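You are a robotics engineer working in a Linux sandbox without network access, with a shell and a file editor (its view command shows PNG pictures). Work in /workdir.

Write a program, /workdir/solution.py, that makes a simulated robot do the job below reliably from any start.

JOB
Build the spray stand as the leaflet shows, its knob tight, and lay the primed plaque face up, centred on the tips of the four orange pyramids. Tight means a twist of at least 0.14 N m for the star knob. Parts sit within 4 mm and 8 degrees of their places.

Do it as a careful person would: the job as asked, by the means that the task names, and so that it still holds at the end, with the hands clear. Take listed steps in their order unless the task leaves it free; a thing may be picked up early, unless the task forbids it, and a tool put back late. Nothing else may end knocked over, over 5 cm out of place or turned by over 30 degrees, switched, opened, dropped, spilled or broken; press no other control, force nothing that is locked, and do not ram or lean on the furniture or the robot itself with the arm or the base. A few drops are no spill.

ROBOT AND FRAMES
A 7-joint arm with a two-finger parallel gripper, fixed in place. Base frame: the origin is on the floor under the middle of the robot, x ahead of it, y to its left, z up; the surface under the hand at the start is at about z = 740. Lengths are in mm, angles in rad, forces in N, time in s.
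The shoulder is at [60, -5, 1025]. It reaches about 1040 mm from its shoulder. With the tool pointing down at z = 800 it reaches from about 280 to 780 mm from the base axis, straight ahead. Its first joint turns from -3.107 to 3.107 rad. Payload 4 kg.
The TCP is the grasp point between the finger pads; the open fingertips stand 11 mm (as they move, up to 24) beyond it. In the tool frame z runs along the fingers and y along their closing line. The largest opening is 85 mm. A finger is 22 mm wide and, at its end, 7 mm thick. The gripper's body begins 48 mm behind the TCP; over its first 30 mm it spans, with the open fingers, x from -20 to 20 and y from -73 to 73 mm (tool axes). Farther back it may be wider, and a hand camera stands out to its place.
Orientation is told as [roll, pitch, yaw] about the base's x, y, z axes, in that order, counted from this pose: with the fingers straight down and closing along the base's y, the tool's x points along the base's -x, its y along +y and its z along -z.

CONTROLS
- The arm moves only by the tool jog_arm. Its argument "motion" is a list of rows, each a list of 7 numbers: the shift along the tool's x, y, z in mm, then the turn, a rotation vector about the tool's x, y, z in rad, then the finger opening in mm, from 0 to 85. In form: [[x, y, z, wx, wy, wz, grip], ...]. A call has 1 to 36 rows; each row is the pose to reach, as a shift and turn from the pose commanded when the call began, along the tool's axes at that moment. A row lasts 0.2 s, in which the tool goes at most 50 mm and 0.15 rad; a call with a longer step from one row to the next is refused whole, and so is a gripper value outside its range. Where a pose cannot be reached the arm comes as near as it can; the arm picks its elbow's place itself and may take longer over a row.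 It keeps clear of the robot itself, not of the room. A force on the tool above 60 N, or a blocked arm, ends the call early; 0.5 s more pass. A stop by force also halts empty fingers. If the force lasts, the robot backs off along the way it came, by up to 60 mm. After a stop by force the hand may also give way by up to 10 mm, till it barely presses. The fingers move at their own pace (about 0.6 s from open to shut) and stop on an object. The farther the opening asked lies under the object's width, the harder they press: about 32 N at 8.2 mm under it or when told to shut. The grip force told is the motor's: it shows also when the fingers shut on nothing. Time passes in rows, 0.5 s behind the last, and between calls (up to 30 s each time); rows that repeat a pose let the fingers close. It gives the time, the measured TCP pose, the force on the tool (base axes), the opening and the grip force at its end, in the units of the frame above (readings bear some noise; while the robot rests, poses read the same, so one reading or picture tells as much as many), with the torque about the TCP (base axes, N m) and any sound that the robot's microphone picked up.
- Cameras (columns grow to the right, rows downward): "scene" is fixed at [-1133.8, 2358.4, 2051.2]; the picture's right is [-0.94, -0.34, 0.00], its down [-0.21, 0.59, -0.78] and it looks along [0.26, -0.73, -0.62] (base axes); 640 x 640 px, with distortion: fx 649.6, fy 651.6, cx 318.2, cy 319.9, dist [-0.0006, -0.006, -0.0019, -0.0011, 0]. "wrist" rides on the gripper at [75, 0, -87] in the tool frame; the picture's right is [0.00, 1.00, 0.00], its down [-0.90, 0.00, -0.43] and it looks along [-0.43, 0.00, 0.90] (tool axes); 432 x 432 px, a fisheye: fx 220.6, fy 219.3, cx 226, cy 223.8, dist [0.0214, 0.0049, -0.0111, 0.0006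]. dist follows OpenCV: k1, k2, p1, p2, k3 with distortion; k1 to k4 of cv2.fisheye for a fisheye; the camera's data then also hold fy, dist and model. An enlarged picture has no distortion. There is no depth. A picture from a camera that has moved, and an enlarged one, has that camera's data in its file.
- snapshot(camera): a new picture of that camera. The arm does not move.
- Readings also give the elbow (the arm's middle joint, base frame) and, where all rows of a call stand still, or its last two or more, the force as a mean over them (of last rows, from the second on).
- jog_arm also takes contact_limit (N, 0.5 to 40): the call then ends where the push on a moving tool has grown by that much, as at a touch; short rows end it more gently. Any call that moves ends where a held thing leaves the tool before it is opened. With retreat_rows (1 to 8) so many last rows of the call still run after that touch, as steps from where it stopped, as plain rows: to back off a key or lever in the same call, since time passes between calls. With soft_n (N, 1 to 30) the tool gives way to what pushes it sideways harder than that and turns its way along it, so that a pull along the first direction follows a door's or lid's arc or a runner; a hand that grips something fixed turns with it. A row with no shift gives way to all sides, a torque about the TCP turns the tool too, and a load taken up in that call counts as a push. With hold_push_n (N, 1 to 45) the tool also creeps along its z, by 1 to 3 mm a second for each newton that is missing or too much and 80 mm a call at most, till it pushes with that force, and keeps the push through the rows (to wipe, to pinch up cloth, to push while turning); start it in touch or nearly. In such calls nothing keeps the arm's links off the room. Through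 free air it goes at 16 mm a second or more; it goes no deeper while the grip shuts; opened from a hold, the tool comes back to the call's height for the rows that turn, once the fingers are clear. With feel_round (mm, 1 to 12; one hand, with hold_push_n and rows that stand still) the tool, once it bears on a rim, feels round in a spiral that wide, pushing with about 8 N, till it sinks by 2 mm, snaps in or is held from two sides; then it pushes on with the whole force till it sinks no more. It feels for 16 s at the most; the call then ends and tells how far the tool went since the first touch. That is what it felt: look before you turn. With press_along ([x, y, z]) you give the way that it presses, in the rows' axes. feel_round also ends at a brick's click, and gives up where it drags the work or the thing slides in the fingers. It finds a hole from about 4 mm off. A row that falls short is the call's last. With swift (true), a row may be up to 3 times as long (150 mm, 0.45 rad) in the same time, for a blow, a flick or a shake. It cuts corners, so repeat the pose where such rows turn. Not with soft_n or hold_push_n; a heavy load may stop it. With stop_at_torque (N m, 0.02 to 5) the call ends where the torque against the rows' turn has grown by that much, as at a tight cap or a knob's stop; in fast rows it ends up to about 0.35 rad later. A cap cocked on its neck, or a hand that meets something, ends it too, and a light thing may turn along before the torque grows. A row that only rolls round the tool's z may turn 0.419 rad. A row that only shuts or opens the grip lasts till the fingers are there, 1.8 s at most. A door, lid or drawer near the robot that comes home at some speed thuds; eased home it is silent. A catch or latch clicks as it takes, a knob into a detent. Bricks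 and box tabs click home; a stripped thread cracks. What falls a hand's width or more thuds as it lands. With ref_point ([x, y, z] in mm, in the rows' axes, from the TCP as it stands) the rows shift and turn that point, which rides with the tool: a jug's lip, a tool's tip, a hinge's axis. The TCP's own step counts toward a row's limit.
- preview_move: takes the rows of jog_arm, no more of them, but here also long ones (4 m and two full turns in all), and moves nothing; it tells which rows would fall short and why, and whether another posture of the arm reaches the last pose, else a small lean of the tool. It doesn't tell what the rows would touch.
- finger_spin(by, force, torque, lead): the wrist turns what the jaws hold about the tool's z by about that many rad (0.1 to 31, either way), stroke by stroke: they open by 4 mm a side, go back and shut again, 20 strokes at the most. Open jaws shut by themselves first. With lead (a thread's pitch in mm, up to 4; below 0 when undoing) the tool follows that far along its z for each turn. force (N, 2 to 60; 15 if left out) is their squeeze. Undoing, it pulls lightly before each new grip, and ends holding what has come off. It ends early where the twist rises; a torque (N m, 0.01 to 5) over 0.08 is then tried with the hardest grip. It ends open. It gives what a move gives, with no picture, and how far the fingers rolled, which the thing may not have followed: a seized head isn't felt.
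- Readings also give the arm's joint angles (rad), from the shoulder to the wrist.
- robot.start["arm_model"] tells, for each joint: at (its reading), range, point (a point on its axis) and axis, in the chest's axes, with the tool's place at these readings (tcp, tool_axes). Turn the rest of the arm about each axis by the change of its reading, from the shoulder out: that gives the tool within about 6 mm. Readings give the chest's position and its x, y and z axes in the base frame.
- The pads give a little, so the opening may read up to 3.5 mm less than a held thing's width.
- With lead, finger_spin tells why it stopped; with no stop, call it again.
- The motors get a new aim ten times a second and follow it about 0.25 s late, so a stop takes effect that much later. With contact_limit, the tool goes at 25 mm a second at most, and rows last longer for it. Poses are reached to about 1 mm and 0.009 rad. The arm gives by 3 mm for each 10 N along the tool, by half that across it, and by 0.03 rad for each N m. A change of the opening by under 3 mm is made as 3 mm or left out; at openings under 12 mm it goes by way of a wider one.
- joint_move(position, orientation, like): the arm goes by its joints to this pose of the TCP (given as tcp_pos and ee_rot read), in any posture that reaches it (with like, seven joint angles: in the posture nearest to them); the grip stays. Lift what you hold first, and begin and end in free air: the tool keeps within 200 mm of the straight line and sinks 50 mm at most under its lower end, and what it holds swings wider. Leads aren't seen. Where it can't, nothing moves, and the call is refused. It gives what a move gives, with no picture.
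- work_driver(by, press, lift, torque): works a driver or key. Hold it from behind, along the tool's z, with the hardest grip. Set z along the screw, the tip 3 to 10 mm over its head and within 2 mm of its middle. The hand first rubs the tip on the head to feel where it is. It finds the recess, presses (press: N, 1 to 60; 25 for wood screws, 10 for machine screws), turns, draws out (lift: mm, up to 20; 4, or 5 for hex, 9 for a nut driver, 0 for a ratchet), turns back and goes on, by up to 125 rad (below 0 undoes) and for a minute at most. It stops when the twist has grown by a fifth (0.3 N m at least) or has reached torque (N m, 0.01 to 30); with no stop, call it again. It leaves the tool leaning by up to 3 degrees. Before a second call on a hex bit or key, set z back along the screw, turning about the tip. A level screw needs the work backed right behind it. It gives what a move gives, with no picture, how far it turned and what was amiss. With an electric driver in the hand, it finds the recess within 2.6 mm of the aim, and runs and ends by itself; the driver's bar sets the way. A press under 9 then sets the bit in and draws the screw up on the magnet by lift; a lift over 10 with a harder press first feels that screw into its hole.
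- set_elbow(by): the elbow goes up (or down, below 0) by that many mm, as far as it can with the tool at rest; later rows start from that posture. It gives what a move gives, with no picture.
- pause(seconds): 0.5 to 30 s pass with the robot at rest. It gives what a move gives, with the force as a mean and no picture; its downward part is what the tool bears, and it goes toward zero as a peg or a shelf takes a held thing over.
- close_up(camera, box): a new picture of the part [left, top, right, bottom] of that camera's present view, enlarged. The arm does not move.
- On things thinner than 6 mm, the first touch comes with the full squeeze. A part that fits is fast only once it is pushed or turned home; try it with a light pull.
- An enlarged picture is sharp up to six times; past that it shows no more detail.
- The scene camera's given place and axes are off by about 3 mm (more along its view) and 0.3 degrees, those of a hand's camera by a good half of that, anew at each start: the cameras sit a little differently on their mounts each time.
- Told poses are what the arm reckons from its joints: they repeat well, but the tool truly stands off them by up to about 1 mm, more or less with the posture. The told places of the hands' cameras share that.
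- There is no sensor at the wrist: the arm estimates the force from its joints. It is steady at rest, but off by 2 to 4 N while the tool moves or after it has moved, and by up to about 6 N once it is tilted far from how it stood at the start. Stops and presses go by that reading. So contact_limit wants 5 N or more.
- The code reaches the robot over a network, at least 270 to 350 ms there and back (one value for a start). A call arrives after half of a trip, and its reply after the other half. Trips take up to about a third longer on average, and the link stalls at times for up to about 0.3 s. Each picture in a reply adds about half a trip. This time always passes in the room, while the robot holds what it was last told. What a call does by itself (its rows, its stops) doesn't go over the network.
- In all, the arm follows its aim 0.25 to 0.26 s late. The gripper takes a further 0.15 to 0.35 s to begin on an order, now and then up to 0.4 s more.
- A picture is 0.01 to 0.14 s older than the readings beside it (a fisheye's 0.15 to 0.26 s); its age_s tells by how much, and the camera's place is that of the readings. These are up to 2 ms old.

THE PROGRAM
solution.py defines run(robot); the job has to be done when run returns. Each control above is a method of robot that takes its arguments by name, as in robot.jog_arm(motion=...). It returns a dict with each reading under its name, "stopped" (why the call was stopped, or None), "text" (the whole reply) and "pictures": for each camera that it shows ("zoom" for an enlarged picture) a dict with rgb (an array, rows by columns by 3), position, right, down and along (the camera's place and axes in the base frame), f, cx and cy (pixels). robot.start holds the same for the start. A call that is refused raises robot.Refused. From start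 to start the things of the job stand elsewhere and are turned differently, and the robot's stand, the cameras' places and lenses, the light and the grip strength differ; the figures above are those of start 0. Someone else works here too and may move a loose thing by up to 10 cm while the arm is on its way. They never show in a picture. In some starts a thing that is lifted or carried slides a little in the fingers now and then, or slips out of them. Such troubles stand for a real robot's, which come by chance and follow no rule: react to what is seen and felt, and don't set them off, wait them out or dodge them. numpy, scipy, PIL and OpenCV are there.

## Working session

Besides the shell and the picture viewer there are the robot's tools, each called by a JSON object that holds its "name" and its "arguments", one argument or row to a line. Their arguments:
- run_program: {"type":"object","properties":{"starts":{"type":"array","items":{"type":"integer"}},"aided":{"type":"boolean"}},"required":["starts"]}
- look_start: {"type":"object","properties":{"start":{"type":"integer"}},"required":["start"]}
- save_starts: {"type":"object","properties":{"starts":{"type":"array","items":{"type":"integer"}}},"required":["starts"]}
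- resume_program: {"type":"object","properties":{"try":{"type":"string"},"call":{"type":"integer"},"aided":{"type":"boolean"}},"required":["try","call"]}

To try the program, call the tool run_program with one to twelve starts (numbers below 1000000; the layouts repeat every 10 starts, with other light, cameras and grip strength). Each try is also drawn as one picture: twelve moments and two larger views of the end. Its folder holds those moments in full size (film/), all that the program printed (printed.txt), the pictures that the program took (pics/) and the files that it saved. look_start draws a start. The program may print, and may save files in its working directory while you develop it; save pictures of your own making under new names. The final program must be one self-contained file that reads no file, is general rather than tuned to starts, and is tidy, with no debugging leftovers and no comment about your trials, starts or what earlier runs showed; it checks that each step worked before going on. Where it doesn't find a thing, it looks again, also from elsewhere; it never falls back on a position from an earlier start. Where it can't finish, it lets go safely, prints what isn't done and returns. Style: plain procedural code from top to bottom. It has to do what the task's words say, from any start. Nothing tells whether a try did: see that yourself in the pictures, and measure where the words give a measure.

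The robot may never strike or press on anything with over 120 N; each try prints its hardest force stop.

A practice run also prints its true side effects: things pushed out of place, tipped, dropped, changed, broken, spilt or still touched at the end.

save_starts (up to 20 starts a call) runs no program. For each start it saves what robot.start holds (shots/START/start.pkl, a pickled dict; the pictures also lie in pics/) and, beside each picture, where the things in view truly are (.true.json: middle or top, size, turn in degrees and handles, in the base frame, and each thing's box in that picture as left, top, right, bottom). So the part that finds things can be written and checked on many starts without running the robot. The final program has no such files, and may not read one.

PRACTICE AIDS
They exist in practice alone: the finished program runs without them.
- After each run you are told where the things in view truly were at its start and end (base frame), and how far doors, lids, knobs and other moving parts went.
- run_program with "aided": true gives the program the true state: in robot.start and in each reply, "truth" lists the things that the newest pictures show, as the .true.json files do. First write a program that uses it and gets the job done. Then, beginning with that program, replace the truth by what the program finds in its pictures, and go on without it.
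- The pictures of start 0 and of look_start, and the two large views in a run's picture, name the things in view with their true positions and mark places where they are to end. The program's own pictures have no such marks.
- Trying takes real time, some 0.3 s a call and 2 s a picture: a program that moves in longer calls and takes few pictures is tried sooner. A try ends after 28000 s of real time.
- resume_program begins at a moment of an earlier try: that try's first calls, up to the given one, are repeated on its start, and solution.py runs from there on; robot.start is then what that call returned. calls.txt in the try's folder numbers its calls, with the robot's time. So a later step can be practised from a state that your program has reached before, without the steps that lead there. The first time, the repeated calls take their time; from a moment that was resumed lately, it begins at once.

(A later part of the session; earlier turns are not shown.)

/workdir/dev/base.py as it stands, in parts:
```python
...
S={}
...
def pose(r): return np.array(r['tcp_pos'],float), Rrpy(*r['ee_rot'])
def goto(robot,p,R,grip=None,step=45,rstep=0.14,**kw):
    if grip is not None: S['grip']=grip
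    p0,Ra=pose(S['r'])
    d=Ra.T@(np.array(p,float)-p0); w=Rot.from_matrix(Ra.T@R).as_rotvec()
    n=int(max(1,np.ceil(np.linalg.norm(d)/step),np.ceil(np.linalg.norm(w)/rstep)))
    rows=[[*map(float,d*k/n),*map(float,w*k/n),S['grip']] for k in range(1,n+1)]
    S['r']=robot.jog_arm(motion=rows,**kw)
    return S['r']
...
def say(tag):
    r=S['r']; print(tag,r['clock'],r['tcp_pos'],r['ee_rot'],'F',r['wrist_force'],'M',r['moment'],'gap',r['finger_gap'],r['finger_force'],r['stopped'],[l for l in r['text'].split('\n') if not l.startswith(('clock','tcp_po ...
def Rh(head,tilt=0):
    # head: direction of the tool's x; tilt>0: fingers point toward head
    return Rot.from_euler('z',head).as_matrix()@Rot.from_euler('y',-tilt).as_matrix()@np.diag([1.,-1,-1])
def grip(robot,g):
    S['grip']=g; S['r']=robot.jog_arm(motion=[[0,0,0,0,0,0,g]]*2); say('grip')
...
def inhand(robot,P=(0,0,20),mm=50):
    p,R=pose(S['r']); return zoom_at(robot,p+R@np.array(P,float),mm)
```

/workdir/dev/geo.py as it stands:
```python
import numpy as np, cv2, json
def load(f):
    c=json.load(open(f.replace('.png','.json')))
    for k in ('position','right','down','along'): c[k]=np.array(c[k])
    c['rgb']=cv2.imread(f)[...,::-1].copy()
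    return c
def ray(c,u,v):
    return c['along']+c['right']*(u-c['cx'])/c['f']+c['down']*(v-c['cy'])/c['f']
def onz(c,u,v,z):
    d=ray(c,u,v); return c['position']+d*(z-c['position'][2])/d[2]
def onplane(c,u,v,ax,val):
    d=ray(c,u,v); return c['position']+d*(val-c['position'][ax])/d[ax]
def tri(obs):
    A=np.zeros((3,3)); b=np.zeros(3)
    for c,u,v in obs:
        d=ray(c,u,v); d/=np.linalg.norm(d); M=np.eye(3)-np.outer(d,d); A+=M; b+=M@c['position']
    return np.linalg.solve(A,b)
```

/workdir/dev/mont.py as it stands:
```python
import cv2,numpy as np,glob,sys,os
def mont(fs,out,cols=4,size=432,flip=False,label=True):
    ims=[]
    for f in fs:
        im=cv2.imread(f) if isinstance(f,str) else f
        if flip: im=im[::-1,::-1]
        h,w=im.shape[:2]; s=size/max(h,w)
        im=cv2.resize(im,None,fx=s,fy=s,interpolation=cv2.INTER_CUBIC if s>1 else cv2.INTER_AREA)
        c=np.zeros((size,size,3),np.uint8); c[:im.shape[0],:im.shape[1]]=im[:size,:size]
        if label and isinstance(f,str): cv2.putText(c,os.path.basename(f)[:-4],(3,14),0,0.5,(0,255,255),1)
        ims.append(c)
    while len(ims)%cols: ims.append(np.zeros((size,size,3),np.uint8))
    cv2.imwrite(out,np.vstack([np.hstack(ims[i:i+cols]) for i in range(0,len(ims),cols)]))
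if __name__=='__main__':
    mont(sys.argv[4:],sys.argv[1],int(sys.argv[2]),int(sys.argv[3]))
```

{"name": "resume_program", "arguments": {
  "try": "006_start1",
  "call": 80
}}

```text
start 1: the program ran to its end; ended at 436 s after 54 calls; force stops 0; side effects: ss plaque is still touched; picture: runs/009_start1/film.png
truly, at the start (base frame, mm): square column middle [416.0, -354.0, 765.0], turned -171.0 degrees; blue cross arm middle [627.0, 205.0, 765.0], turned 0.0 degrees; white cross arm middle [627.0, 320.0, 771.0], turned 0.0 degrees; orange pyramid middle [552.0, 108.0, 778.0], turned 120.0 degrees; orange pyramid middle [512.0, -47.0, 778.0], turned -174.0 degrees; orange pyramid middle [709.0, -222.0, 778.0], turned 15.0 degrees; orange pyramid middle [747.0, -63.0, 778.0], turned -157.0 degrees; primed plaque middle [672.0, -360.0, 784.0], turned -90.0 degrees; star knob middle [436.0, -277.0, 749.0], turned 95.0 degrees; stand foot middle [627.0, -50.0, 807.0], turned -90.0 degrees; spray kit board middle [627.0, -50.0, 757.0], turned -90.0 degrees; spray stand leaflet middle [928.0, -61.0, 873.0], turned -89.0 degrees
truly, at the end (base frame, mm): square column middle [628.0, -50.0, 790.0], turned 135.0 degrees; blue cross arm middle [627.0, -50.0, 825.0], turned -45.0 degrees; white cross arm middle [627.0, -50.0, 831.0], turned 45.0 degrees; orange pyramid middle [552.0, 108.0, 778.0], turned 120.0 degrees; orange pyramid middle [512.0, -47.0, 778.0], turned -174.0 degrees; orange pyramid middle [709.0, -222.0, 778.0], turned 14.0 degrees; orange pyramid middle [747.0, -63.0, 778.0], turned -157.0 degrees; primed plaque middle [671.0, -359.0, 824.0], turned -90.0 degrees; star knob middle [627.0, -50.0, 856.0], turned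 95.0 degrees; stand foot middle [627.0, -50.0, 807.0], turned -90.0 degrees; spray kit board middle [627.0, -50.0, 757.0], turned -90.0 degrees; packing board middle [507.0, -265.0, 607.0], turned -90.0 degrees; spray stand leaflet middle [928.0, -61.0, 873.0], turned -89.0 degrees; award kit board middle [637.0, -50.0, 527.0], turned -90.0 degrees
truly, parts that move: brown carton back bottom flap turns from 90 (shut) to 0 (open) degrees: 0 at the start, 0 to 0 on the way, 0 at the end; brown carton front bottom flap turns from 90 (shut) to 0 (open) degrees: 0 at the start, 0 to 0 on the way, 0 at the end
.6, 0.8, -0.6] M [-0.05, -0.23, 0.09] gap 29.7 42.3 None []
grip 350.6 [693.6, -228.5, 794.8] [0.572, -0.002, -1.305] F [-1.6, 1.0, -1.4] M [-0.06, -0.23, 0.1] gap 42.2 0.1 None ['mean force: [-1.6, 1.07, -1.4]']
32.5 -1 9 [ 694.79514918 -228.10040694  792.98501134]
down 363.4 [694.7, -229.0, 793.2] [-0.569, 0.005, 1.827] F [0.7, 2.2, -0.7] M [-0.31, -0.14, 0.18] gap 42.2 0.1 None []
grip 365.7 [694.9, -229.0, 793.9] [-0.569, 0.003, 1.827] F [1.0, 1.9, 1.7] M [-0.19, -0.01, 0.09] gap 29.7 41.6 None ['mean force: [0.93, 2.15, 0.48]']
up 367.4 [695.1, -227.7, 832.8] [-0.565, 0.002, 1.834] F [-1.6, 2.0, -1.3] M [-0.34, -0.26, -0.25] gap 29.7 41.8 None []
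pause 376.2 [694.8, -227.6, 832.6] [-0.564, 0.0, 1.836] F [-0.5, 1.5, -1.8] M [-0.21, -0.18, -0.13] gap 29.7 42.3 None ['mean force: [-0.47, 1.5, -1.67]']
down 379.2 [695.3, -229.0, 793.6] [-0.566, 0.0, 1.834] F [0.2, 1.7, 1.1] M [-0.21, -0.01, 0.15] gap 29.7 41.9 None []
grip 380.7 [694.5, -228.8, 792.6] [-0.565, 0.0, 1.836] F [1.0, 1.8, -1.6] M [-0.25, -0.02, 0.03] gap 42.2 0.0 None ['mean force: [0.75, 1.55, -0.54]']
20 1 7 [ 699.45887839 -226.85076446  794.1050767 ]
down 392.9 [699.6, -226.2, 793.7] [0.351, -0.002, -1.302] F [0.8, 2.0, -1.5] M [-0.28, -0.22, 0.03] gap 42.2 0.1 None []
grip 395.3 [699.2, -226.6, 793.7] [0.351, 0.0, -1.302] F [-0.5, 0.2, -0.5] M [-0.2, -0.39, 0.16] gap 30.4 42.5 None ['mean force: [-0.55, 0.87, -0.89]']
up 397.1 [699.7, -226.6, 834.0] [0.347, 0.002, -1.311] F [0.1, 0.2, 0.3] M [-0.07, -0.14, 0.24] gap 30.4 41.6 None []
pause 406.0 [699.8, -226.7, 833.8] [0.347, 0.002, -1.311] F [0.1, 0.2, 0.1] M [-0.06, -0.15, 0.25] gap 30.4 42.2 None ['mean force: [0.14, 0.25, 0.16]']
down 409.0 [699.2, -226.8, 793.9] [0.347, 0.002, -1.309] F [1.2, 2.7, -0.9] M [-0.41, -0.01, -0.07] gap 30.4 41.8 None []
grip 410.7 [699.1, -226.9, 794.1] [0.347, 0.003, -1.309] F [1.1, 2.6, -1.0] M [-0.4, 0.0, -0.06] gap 42.2 0.0 None ['mean force: [1.13, 2.64, -1.07]']
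down 421.7 [690.1, -303.2, 798.6] [-0.004, 0.353, 3.138] F [0.4, 0.6, -0.1] M [-0.17, -0.11, 0.22] gap 55.1 0.0 None []
grip 423.8 [690.5, -303.6, 799.3] [0.0, 0.347, -3.14] F [-1.0, 0.8, -0.4] M [-0.06, -0.42, 0.13] gap 32.7 41.1 None ['mean force: [-0.21, 0.41, 0.04]']
up 425.5 [689.6, -302.6, 837.6] [-0.003, 0.346, -3.138] F [0.8, 4.6, -5.6] M [-0.47, -0.22, 0.0] gap 32.7 40.9 None []
pause 434.9 [690.6, -303.1, 839.4] [-0.002, 0.349, -3.138] F [0.7, 2.4, -5.7] M [-0.28, -0.14, 0.04] gap 32.7 41.3 None ['mean force: [0.68, 2.38, -5.76]']
```

```bash
cd /workdir; python3 dev/mont.py pics/a.png 4 400 $(ls runs/009_start1/pics/*.png | tail -16); cut -c1-150 runs/009_start1/printed.txt | head -20
```

```text
32.5 1 7 [ 693.75716604 -228.37853368  794.67179423]
down 333.1 [693.9, -227.9, 794.4] [0.564, -0.002, -1.314] F [-0.3, 1.8, -0.6] M [-0.24, -0.25, 0.17] gap 41.9 0.0 None []
grip 335.4 [693.7, -228.3, 794.7] [0.565, -0.002, -1.314] F [-0.1, 1.1, -0.8] M [-0.16, -0.22, 0.14] gap 29.7 42.1 None ['mean force: [-0.14, 1.34, -0
up 337.1 [693.7, -228.1, 834.3] [0.564, 0.007, -1.305] F [0.6, 0.8, -2.2] M [0.07, -0.23, -0.02] gap 29.7 41.8 None []
pause 345.9 [693.9, -228.8, 834.6] [0.566, 0.007, -1.306] F [-0.3, 0.8, -1.3] M [0.02, -0.22, -0.08] gap 29.7 41.9 None ['mean force: [-0.24, 0.82, -1
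down 348.9 [693.6, -228.5, 794.8] [0.572, -0.002, -1.305] F [-1.6, 0.8, -0.6] M [-0.05, -0.23, 0.09] gap 29.7 42.3 None []
grip 350.6 [693.6, -228.5, 794.8] [0.572, -0.002, -1.305] F [-1.6, 1.0, -1.4] M [-0.06, -0.23, 0.1] gap 42.2 0.1 None ['mean force: [-1.6, 1.07, -1.4]
32.5 -1 9 [ 694.79514918 -228.10040694  792.98501134]
down 363.4 [694.7, -229.0, 793.2] [-0.569, 0.005, 1.827] F [0.7, 2.2, -0.7] M [-0.31, -0.14, 0.18] gap 42.2 0.1 None []
grip 365.7 [694.9, -229.0, 793.9] [-0.569, 0.003, 1.827] F [1.0, 1.9, 1.7] M [-0.19, -0.01, 0.09] gap 29.7 41.6 None ['mean force: [0.93, 2.15, 0.48]'
up 367.4 [695.1, -227.7, 832.8] [-0.565, 0.002, 1.834] F [-1.6, 2.0, -1.3] M [-0.34, -0.26, -0.25] gap 29.7 41.8 None []
pause 376.2 [694.8, -227.6, 832.6] [-0.564, 0.0, 1.836] F [-0.5, 1.5, -1.8] M [-0.21, -0.18, -0.13] gap 29.7 42.3 None ['mean force: [-0.47, 1.5, -1.6
down 379.2 [695.3, -229.0, 793.6] [-0.566, 0.0, 1.834] F [0.2, 1.7, 1.1] M [-0.21, -0.01, 0.15] gap 29.7 41.9 None []
grip 380.7 [694.5, -228.8, 792.6] [-0.565, 0.0, 1.836] F [1.0, 1.8, -1.6] M [-0.25, -0.02, 0.03] gap 42.2 0.0 None ['mean force: [0.75, 1.55, -0.54]']
20 1 7 [ 699.45887839 -226.85076446  794.1050767 ]
down 392.9 [699.6, -226.2, 793.7] [0.351, -0.002, -1.302] F [0.8, 2.0, -1.5] M [-0.28, -0.22, 0.03] gap 42.2 0.1 None []
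grip 395.3 [699.2, -226.6, 793.7] [0.351, 0.0, -1.302] F [-0.5, 0.2, -0.5] M [-0.2, -0.39, 0.16] gap 30.4 42.5 None ['mean force: [-0.55, 0.87, -0.89]
up 397.1 [699.7, -226.6, 834.0] [0.347, 0.002, -1.311] F [0.1, 0.2, 0.3] M [-0.07, -0.14, 0.24] gap 30.4 41.6 None []
pause 406.0 [699.8, -226.7, 833.8] [0.347, 0.002, -1.311] F [0.1, 0.2, 0.1] M [-0.06, -0.15, 0.25] gap 30.4 42.2 None ['mean force: [0.14, 0.25, 0.16]
down 409.0 [699.2, -226.8, 793.9] [0.347, 0.002, -1.309] F [1.2, 2.7, -0.9] M [-0.41, -0.01, -0.07] gap 30.4 41.8 None []
```

View /workdir/pics/a.png

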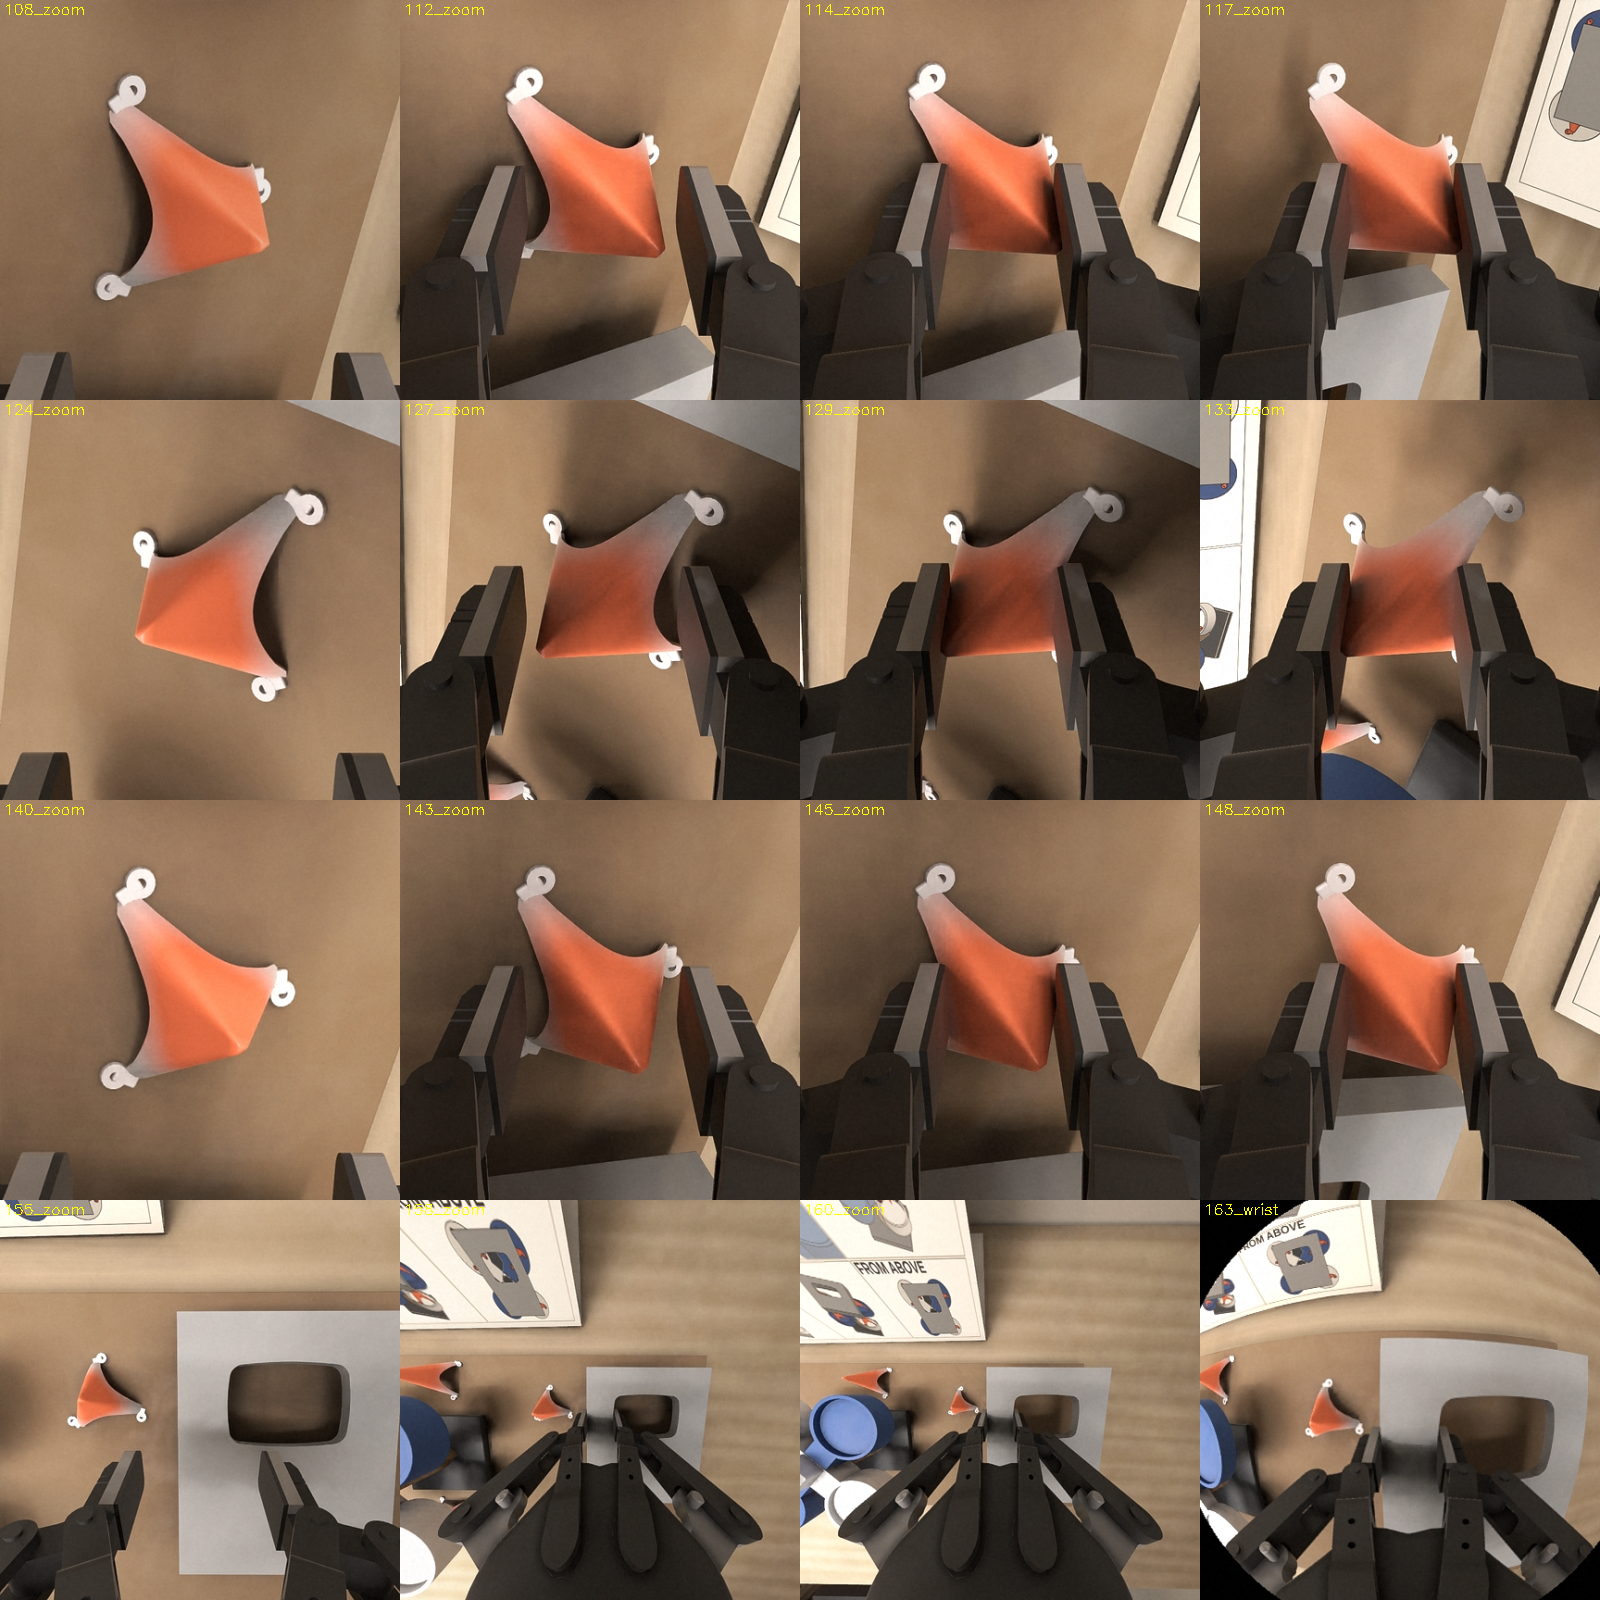

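```bash
cd /workdir; python3 - <<'EOF'
import pickle,numpy as np,cv2,sys
sys.path.insert(0,'dev')
from base import *
from mont import mont
np.set_printoptions(precision=3,suppress=True)
ims=[]
for s in range(10):
    d=pickle.load(open(f'shots/{s}/start.pkl','rb')); w=d['pictures']['wrist']; p,R=pose(d)
    print(s,R.T@(w['position']-p),R.T@w['along'],R.T@w['right'],w['f'],w['cx'],w['cy'],d['finger_gap'])
    ims.append(cv2.resize(w['rgb'][245:285,125:165,::-1],None,fx=9,fy=9,interpolation=cv2.INTER_CUBIC))
for im in ims:
    cv2.line(im,(0,110),(360,110),(0,255,0),1); cv2.line(im,(230,0),(230,360),(0,255,0),1)
mont(ims,'pics/a.png',5,360)
EOF
cat dev/base.py > solution.py; cat >> solution.py <<'EOF'
def scene_zoom(robot,half=28):
    c=robot.start['pictures']['scene']; p,R=pose(S['r']); d=p-R[:,2]*70-c['position']
    u=c['cx']+c['f']*(d@c['right'])/(d@c['along']); v=c['cy']+c['f']*(d@c['down'])/(d@c['along'])
    robot.close_up(camera='scene',box=[u-53,v-53,u+53,v+53])
def run(robot):
    S['r']=robot.start; S['grip']=85
    pi=np.pi; d=np.radians
    c=robot.start['pictures']['scene']; print(c['position'],c['along'])
    S['r']=r=robot.joint_move(position=[100,-550,1150],orientation=[0,0,np.pi/2],like=[-1.5,0.5,0,1.4,0,1.2,0.])
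    z=-np.array(c['down']); 
    R=np.stack([-c['right'],np.cross(-z,-c['right']),-z],1)
    for a in (0,pi/2):
        Rr=R@Rot.from_euler('z',a).as_matrix()
        goto(robot,[100,-600,1150],Rr); say('a'); scene_zoom(robot)
    goto(robot,[250,-300,950],Rh(d(-45)))
    for g in (85,60,42,20):
        grip(robot,g); robot.snapshot(camera='wrist'); inhand(robot,(0,0,0),70)
EOF
```

```text
0 [ 75.2  -0.5 -88.2] [-0.431 -0.001  0.902] [0.001 1.    0.002] 220.6 226.0 223.8 85.1
1 [ 74.8   0.2 -87.9] [-0.43  -0.001  0.903] [0.    1.    0.001] 220.6 226.0 223.8 85.1
2 [ 74.5   0.4 -87.8] [-0.433  0.     0.902] [ 0.  1. -0.] 220.6 226.0 223.8 85.1
3 [ 74.    0.3 -88. ] [-0.43   0.001  0.903] [-0.     1.    -0.001] 220.6 226.0 223.8 85.0
4 [ 75.9   0.6 -87.8] [-0.43   0.001  0.903] [ 0.     1.    -0.001] 220.6 226.0 223.8 85.1
5 [ 75.9  -0.4 -88.4] [-0.431  0.     0.902] [-0.001  1.    -0.001] 220.6 226.0 223.8 85.0
6 [ 74.5   0.4 -87.8] [-0.428 -0.002  0.904] [-0.002  1.     0.002] 220.6 226.0 223.8 85.1
7 [ 74.376  -0.3   -88.051] [-0.43  -0.     0.903] [0.001 1.    0.001] 220.6 226.0 223.8 85.1
8 [ 74.624  -0.8   -88.149] [-0.428 -0.001  0.904] [-0.001  1.     0.001] 220.6 226.0 223.8 85.3
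9 [ 74.376   0.148 -87.751] [-0.431 -0.002  0.903] [-0.002  1.     0.001] 220.6 226.0 223.8 85.1
```

{"name": "run_program", "arguments": {
  "starts": [9]
}}

```text
start 9: the program ran to its end; ended at 29 s after 18 calls; force stops 0; side effects: none; picture: runs/010_start9/film.png
truly, at the start (base frame, mm): square column middle [152.0, -520.0, 765.0], turned -80.0 degrees; blue cross arm middle [624.0, -334.0, 765.0], turned -45.0 degrees; white cross arm middle [705.0, -253.0, 771.0], turned -45.0 degrees; orange pyramid middle [502.0, -349.0, 778.0], turned 75.0 degrees; orange pyramid middle [341.0, -353.0, 767.0], turned 77.0 degrees; orange pyramid middle [458.0, -673.0, 778.0], turned -135.0 degrees; orange pyramid middle [572.0, -459.0, 778.0], turned 24.0 degrees; primed plaque middle [256.0, -765.0, 784.0], turned -135.0 degrees; star knob middle [149.0, -715.0, 764.0], turned -7.0 degrees; stand foot middle [443.0, -514.0, 807.0], turned -135.0 degrees
truly, at the end (base frame, mm): square column middle [152.0, -520.0, 765.0], turned -80.0 degrees; blue cross arm middle [624.0, -334.0, 765.0], turned -45.0 degrees; white cross arm middle [705.0, -253.0, 771.0], turned -45.0 degrees; orange pyramid middle [502.0, -349.0, 778.0], turned 75.0 degrees; orange pyramid middle [341.0, -353.0, 767.0], turned 77.0 degrees; orange pyramid middle [458.0, -673.0, 778.0], turned -135.0 degrees; primed plaque middle [256.0, -765.0, 784.0], turned -135.0 degrees; star knob middle [149.0, -715.0, 764.0], turned -7.0 degrees
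[-463.9 -612.2 2278. ] [ 0.4287  0.3942 -0.8129]
a 12.2 [100.1, -599.4, 1150.4] [-0.957, -0.003, -0.829] F [0.0, -0.3, 3.5] M [0.37, -0.46, 0.07] gap 85.1 0.2 None []
a 16.2 [100.7, -600.5, 1148.6] [-0.314, -0.906, -2.005] F [0.5, -0.4, 4.7] M [0.44, -0.51, 0.0] gap 85.1 0.1 None ['out of reach, approached as far as the arm can: row 11 (row 11: joint 7 at its end (1 is at the shoulder); short by 1.0 mm and 0.105 rad)']
grip 19.1 [100.6, -600.1, 1148.8] [-0.312, -0.904, -2.005] F [0.5, -0.1, 5.1] M [0.44, -0.52, 0.05] gap 85.1 0.0 None ['mean force: [0.57, -0.19, 4.98]']
grip 21.8 [100.6, -600.1, 1148.8] [-0.312, -0.904, -2.005] F [0.7, -0.1, 4.9] M [0.43, -0.5, 0.04] gap 60.5 0.0 None ['mean force: [0.58, -0.18, 5.0]']
grip 24.6 [100.6, -600.1, 1148.8] [-0.312, -0.904, -2.005] F [0.4, -0.3, 5.0] M [0.46, -0.53, 0.04] gap 42.5 0.0 None ['mean force: [0.56, -0.19, 4.98]']
grip 27.6 [100.6, -600.1, 1148.8] [-0.312, -0.904, -2.005] F [0.7, -0.4, 5.0] M [0.46, -0.5, 0.01] gap 20.3 0.0 None ['mean force: [0.53, -0.21, 4.98]']
```

View /workdir/pics/a.png

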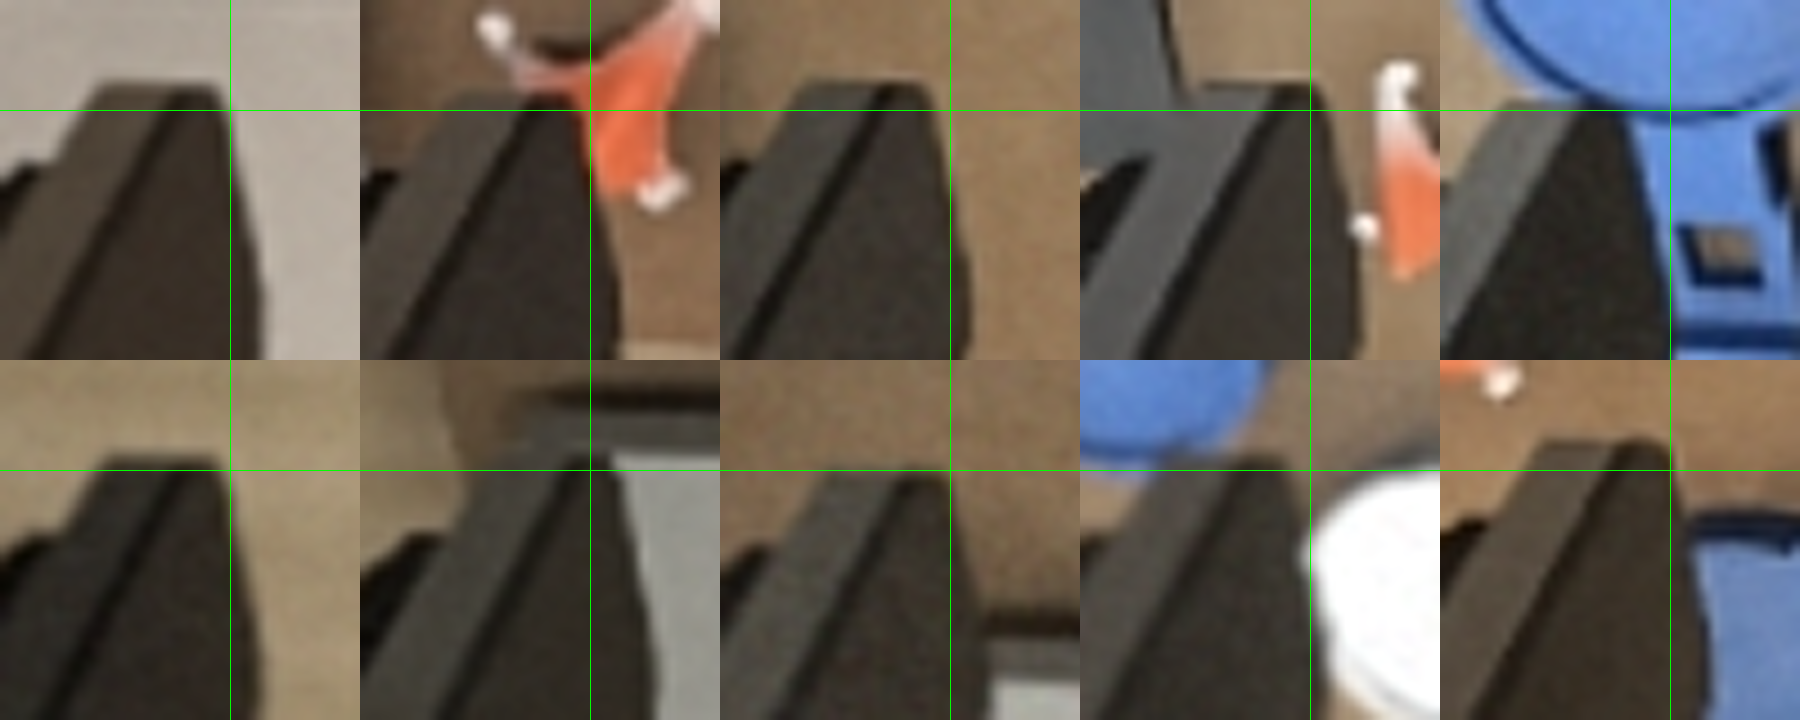

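```bash
cd /workdir; ls runs/010_start9/pics/; python3 dev/mont.py pics/a.png 2 800 $(ls runs/010_start9/pics/*zoom.png | head -2); cat $(ls runs/010_start9/pics/*zoom.json | head -1)
```

```text
000_scene.json
000_scene.png
000_wrist.json
000_wrist.png
004_zoom.json
004_zoom.png
007_zoom.json
007_zoom.png
010_wrist.json
010_wrist.png
011_zoom.json
011_zoom.png
014_wrist.json
014_wrist.png
015_zoom.json
015_zoom.png
017_wrist.json
017_wrist.png
018_zoom.json
018_zoom.png
021_wrist.json
021_wrist.png
022_zoom.json
022_zoom.png
{"position": [-463.9, -612.2, 2278.0], "right": [0.6769, -0.736, 0.0], "down": [-0.5983, -0.5503, -0.5824], "along": [0.4287, 0.3942, -0.8129], "f": 2453.4, "cx": -467.2, "cy": -191.3, "age_s": 0.106}
```

View /workdir/pics/a.png

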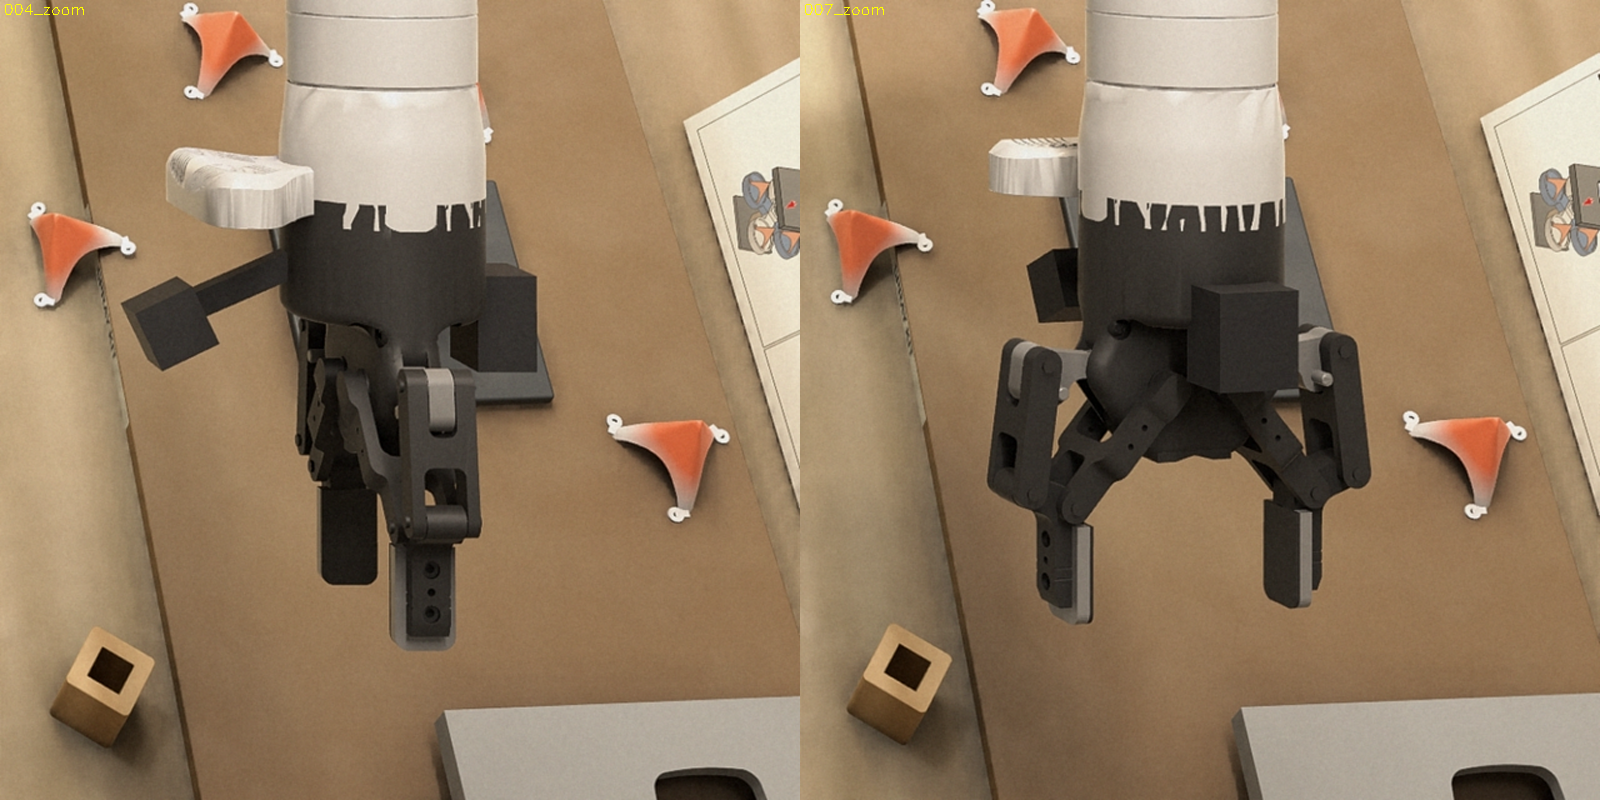

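```bash
mkdir -p /workdir/src; cd /workdir; cat > src/a_shapes.py <<'EOF'
"""Build the spray stand as its leaflet shows and lay the primed plaque on it.

The parts are found with the hand's camera: by colour from high up, then by
fitting their edges to two enlarged pictures. Every part is measured again in
the fingers before it is set down, and once more where it ends.
Lengths are in mm, angles in rad, poses are 4 x 4 matrices in the base frame.
"""
import cv2
import numpy as np
from scipy.spatial import ConvexHull, cKDTree
from scipy.spatial.transform import Rotation

PI = np.pi
DEG = PI / 180
UP = np.array([0.0, 0.0, 1.0])
RANDOM = np.random.default_rng(1)


class Trouble(Exception):
    """A step did not work."""


# ---------------------------------------------------------------- poses

def shift(x, y, z):
    T = np.eye(4)
    T[:3, 3] = x, y, z
    return T


def turn(x, y, z):
    T = np.eye(4)
    T[:3, :3] = Rotation.from_rotvec([x, y, z]).as_matrix()
    return T


def apply(T, points):
    return points @ T[:3, :3].T + T[:3, 3]


def inverse(T):
    back = np.eye(4)
    back[:3, :3] = T[:3, :3].T
    back[:3, 3] = -T[:3, :3].T @ T[:3, 3]
    return back


def rotvec(T):
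    return Rotation.from_matrix(T[:3, :3]).as_rotvec()


def length(v):
    return np.linalg.norm(v, axis=-1)


def unit(v):
    return v / (length(v)[..., None] + 1e-12)


def tilt_of(T):
    return np.arccos(np.clip(T[2, 2], -1, 1))


def yaw_of(T):
    return np.arctan2(T[1, 0] - T[0, 1], T[0, 0] + T[1, 1])


def level(T):
    return shift(*T[:3, 3]) @ turn(0, 0, yaw_of(T))


def wrap(angle):
    return (angle + PI) % (2 * PI) - PI


DOWN = turn(PI, 0, 0)


# ---------------------------------------------------------------- shapes
# A shape has convex solids (for what hides what), points on its skin (for
# keeping clear) and points on its edges (for fitting it to pictures). An edge
# row holds: place, direction, the normals of both faces, and 1 if the edge is
# a rounded one that shows only as an outline.

def circle(radius, count=48, x=0.0, y=0.0):
    a = np.arange(count) * 2 * PI / count
    return np.stack([x + radius * np.cos(a), y + radius * np.sin(a)], 1)


def rectangle(x, y, radius=0.0):
    signs = np.array([[1, 1], [-1, 1], [-1, -1], [1, -1]])
    if not radius:
        return signs * np.array([x, y]) / 2
    a = (np.arange(4)[:, None] + np.linspace(0, 1, 4)) * PI / 2
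    arcs = radius * np.stack([np.cos(a), np.sin(a)], 2)
    return (signs[:, None] * (np.array([x, y]) / 2 - radius) + arcs).reshape(-1, 2)


def at_height(outline, z):
    return np.column_stack([outline, np.full(len(outline), z)])


def prism(outline, low, high):
    return np.vstack([at_height(outline, low), at_height(outline, high)])


def block(x0, x1, y0, y1, z0, z1):
    return prism(np.array([[x0, y0], [x1, y0], [x1, y1], [x0, y1]], float), z0, z1)


def edge(a, b, face1, face2, step, rounded=0):
    a, b = np.asarray(a, float), np.asarray(b, float)
    count = max(1, int(round(length(b - a) / step)))
    along = (np.arange(count)[:, None] + 0.5) / count
    rest = np.hstack([unit(b - a), face1, face2, rounded])
    return np.hstack([a + along * (b - a), np.tile(rest, (count, 1))])


def side_normals(outline):
    d = unit(np.roll(outline, -1, 0) - outline)
    return np.column_stack([d[:, 1], -d[:, 0], np.zeros(len(d))])


def rim(outline, z, up, step, hole=False):
    """The edge round a face that looks up (1) or down (-1), or round a hole in it."""
    points, sides = at_height(outline, z), side_normals(outline)
    return np.vstack([edge(a, b, up * UP, up * UP if hole else side, step)
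                      for a, b, side in zip(points, np.roll(points, -1, 0), sides)])


def uprights(outline, low, high, step, rounded=1):
    sides = side_normals(outline)
    return np.vstack([edge([*p, low], [*p, high], n1, n2, step, rounded)
                      for p, n1, n2 in zip(outline, np.roll(sides, 1, 0), sides)])


def moved_edges(T, edges):
    turned = [edges[:, i:i + 3] @ T[:3, :3].T for i in (3, 6, 9)]
    return np.hstack([apply(T, edges[:, :3]), *turned, edges[:, 12:]])


def skin_of(hull, step):
    rows = []
    for corners, plane in zip(hull.points[hull.simplices], hull.equations):
        sides = length(np.roll(corners, 1, 0) - np.roll(corners, -1, 0))
        a, b, c = np.roll(corners, -np.argmin(sides), 0)
        for s in np.linspace(0, 1, int(sides.max() / step) + 2):
            across = np.linspace(0, 1, int(s * sides.min() / step) + 2)[:, None]
            points = a + s * (b - a + across * (c - b))
            rows.append(np.hstack([points, np.tile(plane[:3], (len(points), 1))]))
    return np.vstack(rows)


def make_shape(solids, edges=(), folds=1, step=3.0):
    hulls = [ConvexHull(corners) for corners in solids]
    skin = np.vstack([skin_of(hull, step) for hull in hulls])
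    skin = skin[np.unique(np.floor(skin[:, :3] / step), axis=0, return_index=True)[1]]
    corners = np.vstack(solids)
    middle = np.average([s.mean(0) for s in solids], 0, [h.volume for h in hulls])
    return {"solids": [np.unique(h.equations.round(4), axis=0) for h in hulls],
            "skin": skin[:, :3], "normals": skin[:, 3:], "corners": corners,
            "middle": middle, "radius": length(corners - middle).max(),
            "edges": np.vstack(edges) if len(edges) else None,
            "twins": [turn(0, 0, 2 * PI * k / folds) for k in range(folds)]}


BOARD = np.array([840.0, 320.0, 15.0])
PLATE, POST_TOP, STUD_TOP = 10.0, 90.5, 105.0
COLUMN, ARM, BOSS, KNOB, PYRAMID, PLAQUE = 50.0, 20.0, 32.0, 18.0, 47.0, 19.0
DISH_REACH, DISH_FLOOR, BATTEN, PITCH = 80.0, 15.0, 20.0, 1.25


def board_shape():
    outline = rectangle(*BOARD[:2])
    return make_shape([prism(outline, -BOARD[2], 0)], [rim(outline, 0, 1, 12)], 2, 40)


def foot_shape():
    plate = rectangle(130, 130, 2)
    slant = turn(0, 0, PI / 4)[:2, :2]
    post, top = rectangle(16, 16) @ slant, rectangle(13.6, 13.6) @ slant
    return make_shape(
        [prism(plate, 0, PLATE), prism(post, PLATE, POST_TOP), prism(circle(3.6, 8), POST_TOP, STUD_TOP)],
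        [rim(plate, PLATE, 1, 4), rim(top, POST_TOP, 1, 1.2, True), rim(circle(3, 20), STUD_TOP, 1, 1, True),
         uprights(post, 30, POST_TOP - 3, 4)], 4)


def column_shape():
    outline, hole, half = rectangle(34, 34, 3), rectangle(17.6, 17.6), COLUMN / 2
    edges = [uprights(outline, -half, half, 3)]
    for up in (1, -1):
        edges += [rim(outline, up * half, up, 2.5), rim(hole, up * half, up, 2.5, True)]
    shape = make_shape([prism(outline, -half, half)], edges, 4)
    shape["twins"] += [twin @ DOWN for twin in shape["twins"]]
    return shape


def arm_shape(boss):
    outer, neck = 42.5, 17.0
    a = np.linspace(-1, 1, 44) * (PI - np.arcsin(neck / outer))
    end = np.stack([DISH_REACH + outer * np.cos(a), outer * np.sin(a)], 1)
    outline = np.vstack([end, -end])
    top, bottom = rim(outline, ARM, 1, 3), rim(outline, 0, -1, 5)
    edges = [e[np.abs(e[:, 0]) > 19] for e in (top, bottom)]
    solids = []
    for s in (1, -1):
        edges.append(rim(circle(38.25, 48, s * DISH_REACH), ARM, 1, 3, True))
        solids += [prism(circle(outer, 20, s * DISH_REACH), 0, DISH_FLOOR),
                   block(s * 18, s * 42, -neck, neck, 0, ARM)]
    if boss:
        square = rectangle(34, 34, 3)
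        solids.append(prism(square, ARM / 2, BOSS))
        edges += [rim(square, BOSS, 1, 2), rim(rectangle(17.6, 17.6), BOSS, 1, 2, True)]
    else:
        solids.append(block(-18, 18, -neck, neck, 0, ARM / 2))
        edges.append(rim(rectangle(17.8, 17.8), ARM / 2, 1, 2, True))
        edges += [edge([x, -neck, ARM], [x, neck, ARM], UP, UP, 2) for x in (-18, 18)]
    shape = make_shape(solids, edges, 2)
    shape["skin"] = np.vstack([shape["skin"], top[:, :3]])
    shape["normals"] = np.vstack([shape["normals"], top[:, 6:9]])
    return shape


def knob_shape():
    a = np.arange(48) * 2 * PI / 48
    lobes = circle(1) * (16.6 + 1.5 * np.cos(6 * a))[:, None]
    shoulder = rim(lobes, 14.5, 1, 3)
    shoulder[:, 12] = 1
    shoulder = shoulder[length(shoulder[:, :2]) > 17]
    return make_shape([prism(circle(16.6, 18), 0, KNOB)],
                      [rim(circle(16.1), KNOB, 1, 3, True), rim(lobes, 0, -1, 3), shoulder,
                       uprights(lobes, 1, 14, 3), rim(circle(4.2, 12), 0, -1, 3, True)], 6)


def pyramid_shape():
    """Three legs; one ridge runs along x. The faces are cut out in arches."""
    toe = np.array([[28.9, -4.2], [30.3, -1.8], [30.3, 1.8], [28.9, 4.2]])
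    thirds = [turn(0, 0, 2 * PI * k / 3) for k in range(3)]
    base = np.vstack([apply(T, at_height(toe, 0.5)) for T in thirds])
    tip = base * [0.03, 0.03, 0] + [0, 0, PYRAMID]
    faces = unit(np.cross(np.roll(base, -1, 0) - base, tip - base))
    edges = [edge(b + 0.08 * (t - b), t, n1, n2, 2.2, 1)
             for b, t, n1, n2 in zip(base, tip, np.roll(faces, 1, 0), faces)]
    s = np.linspace(-0.92, 0.92, 21)[:, None]
    foot_line = (base[3] + base[4]) / 2 + s * (base[4] - base[3]) / 2
    arch = foot_line + (0.365 * (1 - s ** 2)) * ((tip[3] + tip[4]) / 2 - (base[3] + base[4]) / 2)
    leg = [edge(a, b, faces[3], faces[3], 3) for a, b in zip(arch, arch[1:])]
    ring = [circle(r, n, 31.6, -6.0) for r, n in ((4.0, 18), (1.5, 8))]
    rings = np.vstack([rim(r, 2.0, 1, 2, True) for r in ring])
    leg.append(rings[rings[:, 1] < -3.5])
    edges += [moved_edges(T, np.vstack(leg)) for T in thirds]
    feet = [apply(T, prism(ring[0][::3], 0, 1.5)) for T in thirds]
    shape = make_shape([np.vstack([base, tip])] + feet, edges, 3)
    shape["middle"] = np.array([0, 0, 24.0])
    return shape


WINDOW_MIDDLE, STRIP = 29.5, 32.5


def plaque_shape():
    outline = rectangle(146, 178)
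    quarter = np.array([[40.5, 0], [40.2, 9], [39.3, 17], [37.6, 23], [33.5, 26.9], [26, 28.6], [13, 29.8]])
    half = np.vstack([quarter, [[0, 30.2]], quarter[:0:-1] * [-1, 1]])
    window = np.vstack([half, -half]) + [0, WINDOW_MIDDLE]
    solids = [block(-73, 73, -89, 0, 0, PLAQUE), block(-73, 73, 59, 89, 0, PLAQUE),
              block(-73, -40, 0, 59, 0, PLAQUE), block(40, 73, 0, 59, 0, PLAQUE)]
    shape = make_shape(solids, [rim(outline, PLAQUE, 1, 4), rim(outline, 0, -1, 8),
                                rim(window, PLAQUE, 1, 2.5, True)])
    shape["middle"] = np.array([0, 0, PLAQUE / 2])
    return shape


SHAPES = {"board": board_shape(), "foot": foot_shape(), "column": column_shape(),
          "blue arm": arm_shape(False), "white arm": arm_shape(True), "knob": knob_shape(),
          "pyramid": pyramid_shape(), "plaque": plaque_shape()}
HANDS = {}


def fingertip(gap):
    """How far the fingertips stand beyond the TCP at this opening."""
    return 11 + np.sqrt(57.15 ** 2 - (gap / 2 - 5.2) ** 2) - np.sqrt(57.15 ** 2 - 37.3 ** 2)


def hand_shape(gap):
    """The gripper and the wrist with all that stands out from them, in the tool frame."""
    gap = int(round(gap))
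    if gap not in HANDS:
        y, z = gap / 2, fingertip(gap)
        side = [block(-11, 11, y, y + 7, z - 38, z), block(-8, 8, y + 6, y + 14, z - 42, z - 4),
                np.vstack([block(-18, 18, y + 1, y + 13, z - 52, z - 39), block(-20, 20, 6, 20, -84, -76)]),
                np.vstack([block(-14, 14, y + 6, y + 31, z - 52, z - 37),
                           block(-14, 14, 20, 0.55 * y + 50, z - 100, z - 88)])]
        body = [block(-18, 18, -30, 30, -92, -49), prism(circle(40, 12), -300, -88),
                block(-60, -25, -18, 18, -114, -73)]
        shape = make_shape(side + [s * [1, -1, 1] for s in side] + body, step=4.0)
        cameras = make_shape([block(45, 92, -14, 14, -116, -76), block(30, 72, -47, 47, -152, -122)], step=4.0)
        shape["skin"] = np.vstack([shape["skin"][shape["skin"][:, 2] > -200], cameras["skin"]])
        HANDS[gap] = shape
    return HANDS[gap]


EOF
cat > dev/ov.py <<'EOF'
import sys; sys.path.insert(0,'/workdir/dev')
from geo import *
from mont import mont
exec(open('/workdir/src/a_shapes.py').read())
def pj(c,P):
    d=P-c['position']; z=d@c['along']
    return np.stack([c['cx']+c['f']*(d@c['right'])/z,c['cy']+c['f']*(d@c['down'])/z],1)
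def tool(p,rpy): return shift(*p)@np.block([[Rotation.from_euler('xyz',rpy).as_matrix()@np.diag([-1.,1,-1]),np.zeros((3,1))],[np.zeros((1,3)),np.ones((1,1))]])
def drawsolids(c,T,shape,k=2):
    im=cv2.resize(c['rgb'][...,::-1],None,fx=k,fy=k,interpolation=cv2.INTER_CUBIC)
    im=(255*(im/255.)**0.6).astype(np.uint8)
    P=apply(T,shape['skin']); P=P[(P-c['position'])@c['along']>10]
    m=np.zeros(im.shape[:2],np.uint8)
    for u,v in (pj(c,P)+.5)*k-.5:
        if abs(u)<5000 and abs(v)<5000: cv2.circle(im,(int(u),int(v)),1,(0,255,0),-1)
    return im
if __name__=='__main__':
    L=lambda n: load(f'runs/010_start9/pics/{n:03d}_zoom.png')
    ims=[drawsolids(L(4),tool([100.1,-599.4,1150.4],[-0.957,-0.003,-0.829]),hand_shape(85)),drawsolids(L(7),tool([100.7,-600.5,1148.6],[-0.314,-0.906,-2.005]),hand_shape(85))]
    T=tool([100.6,-600.1,1148.8],[-0.312,-0.904,-2.005])
    ims+=[drawsolids(L(11),T,hand_shape(85)),drawsolids(L(18),T,hand_shape(42))]
    mont(ims,'pics/a.png',2,800)
    for k,s in SHAPES.items(): print(k,len(s['edges']),len(s['skin']),s['middle'].round(1),s['radius'].round())
    print(len(hand_shape(42)['skin']))
EOF
time python3 dev/ov.py
```

```text
board 194 396 [ 0.   0.  -7.5] 450.0
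foot 260 4804 [ 0.   0.  10.2] 95.0
column 440 992 [ 0. -0.  0.] 34.0
blue arm 564 4589 [0.  0.  7.7] 123.0
white arm 598 4785 [0.  0.  9.4] 123.0
knob 324 402 [-0.  0.  9.] 19.0
pyramid 399 671 [ 0.  0. 24.] 43.0
plaque 336 6804 [0.  0.  9.5] 121.0
7024
real	0m1.343s
user	0m1.285s
sys	0m0.157s
```

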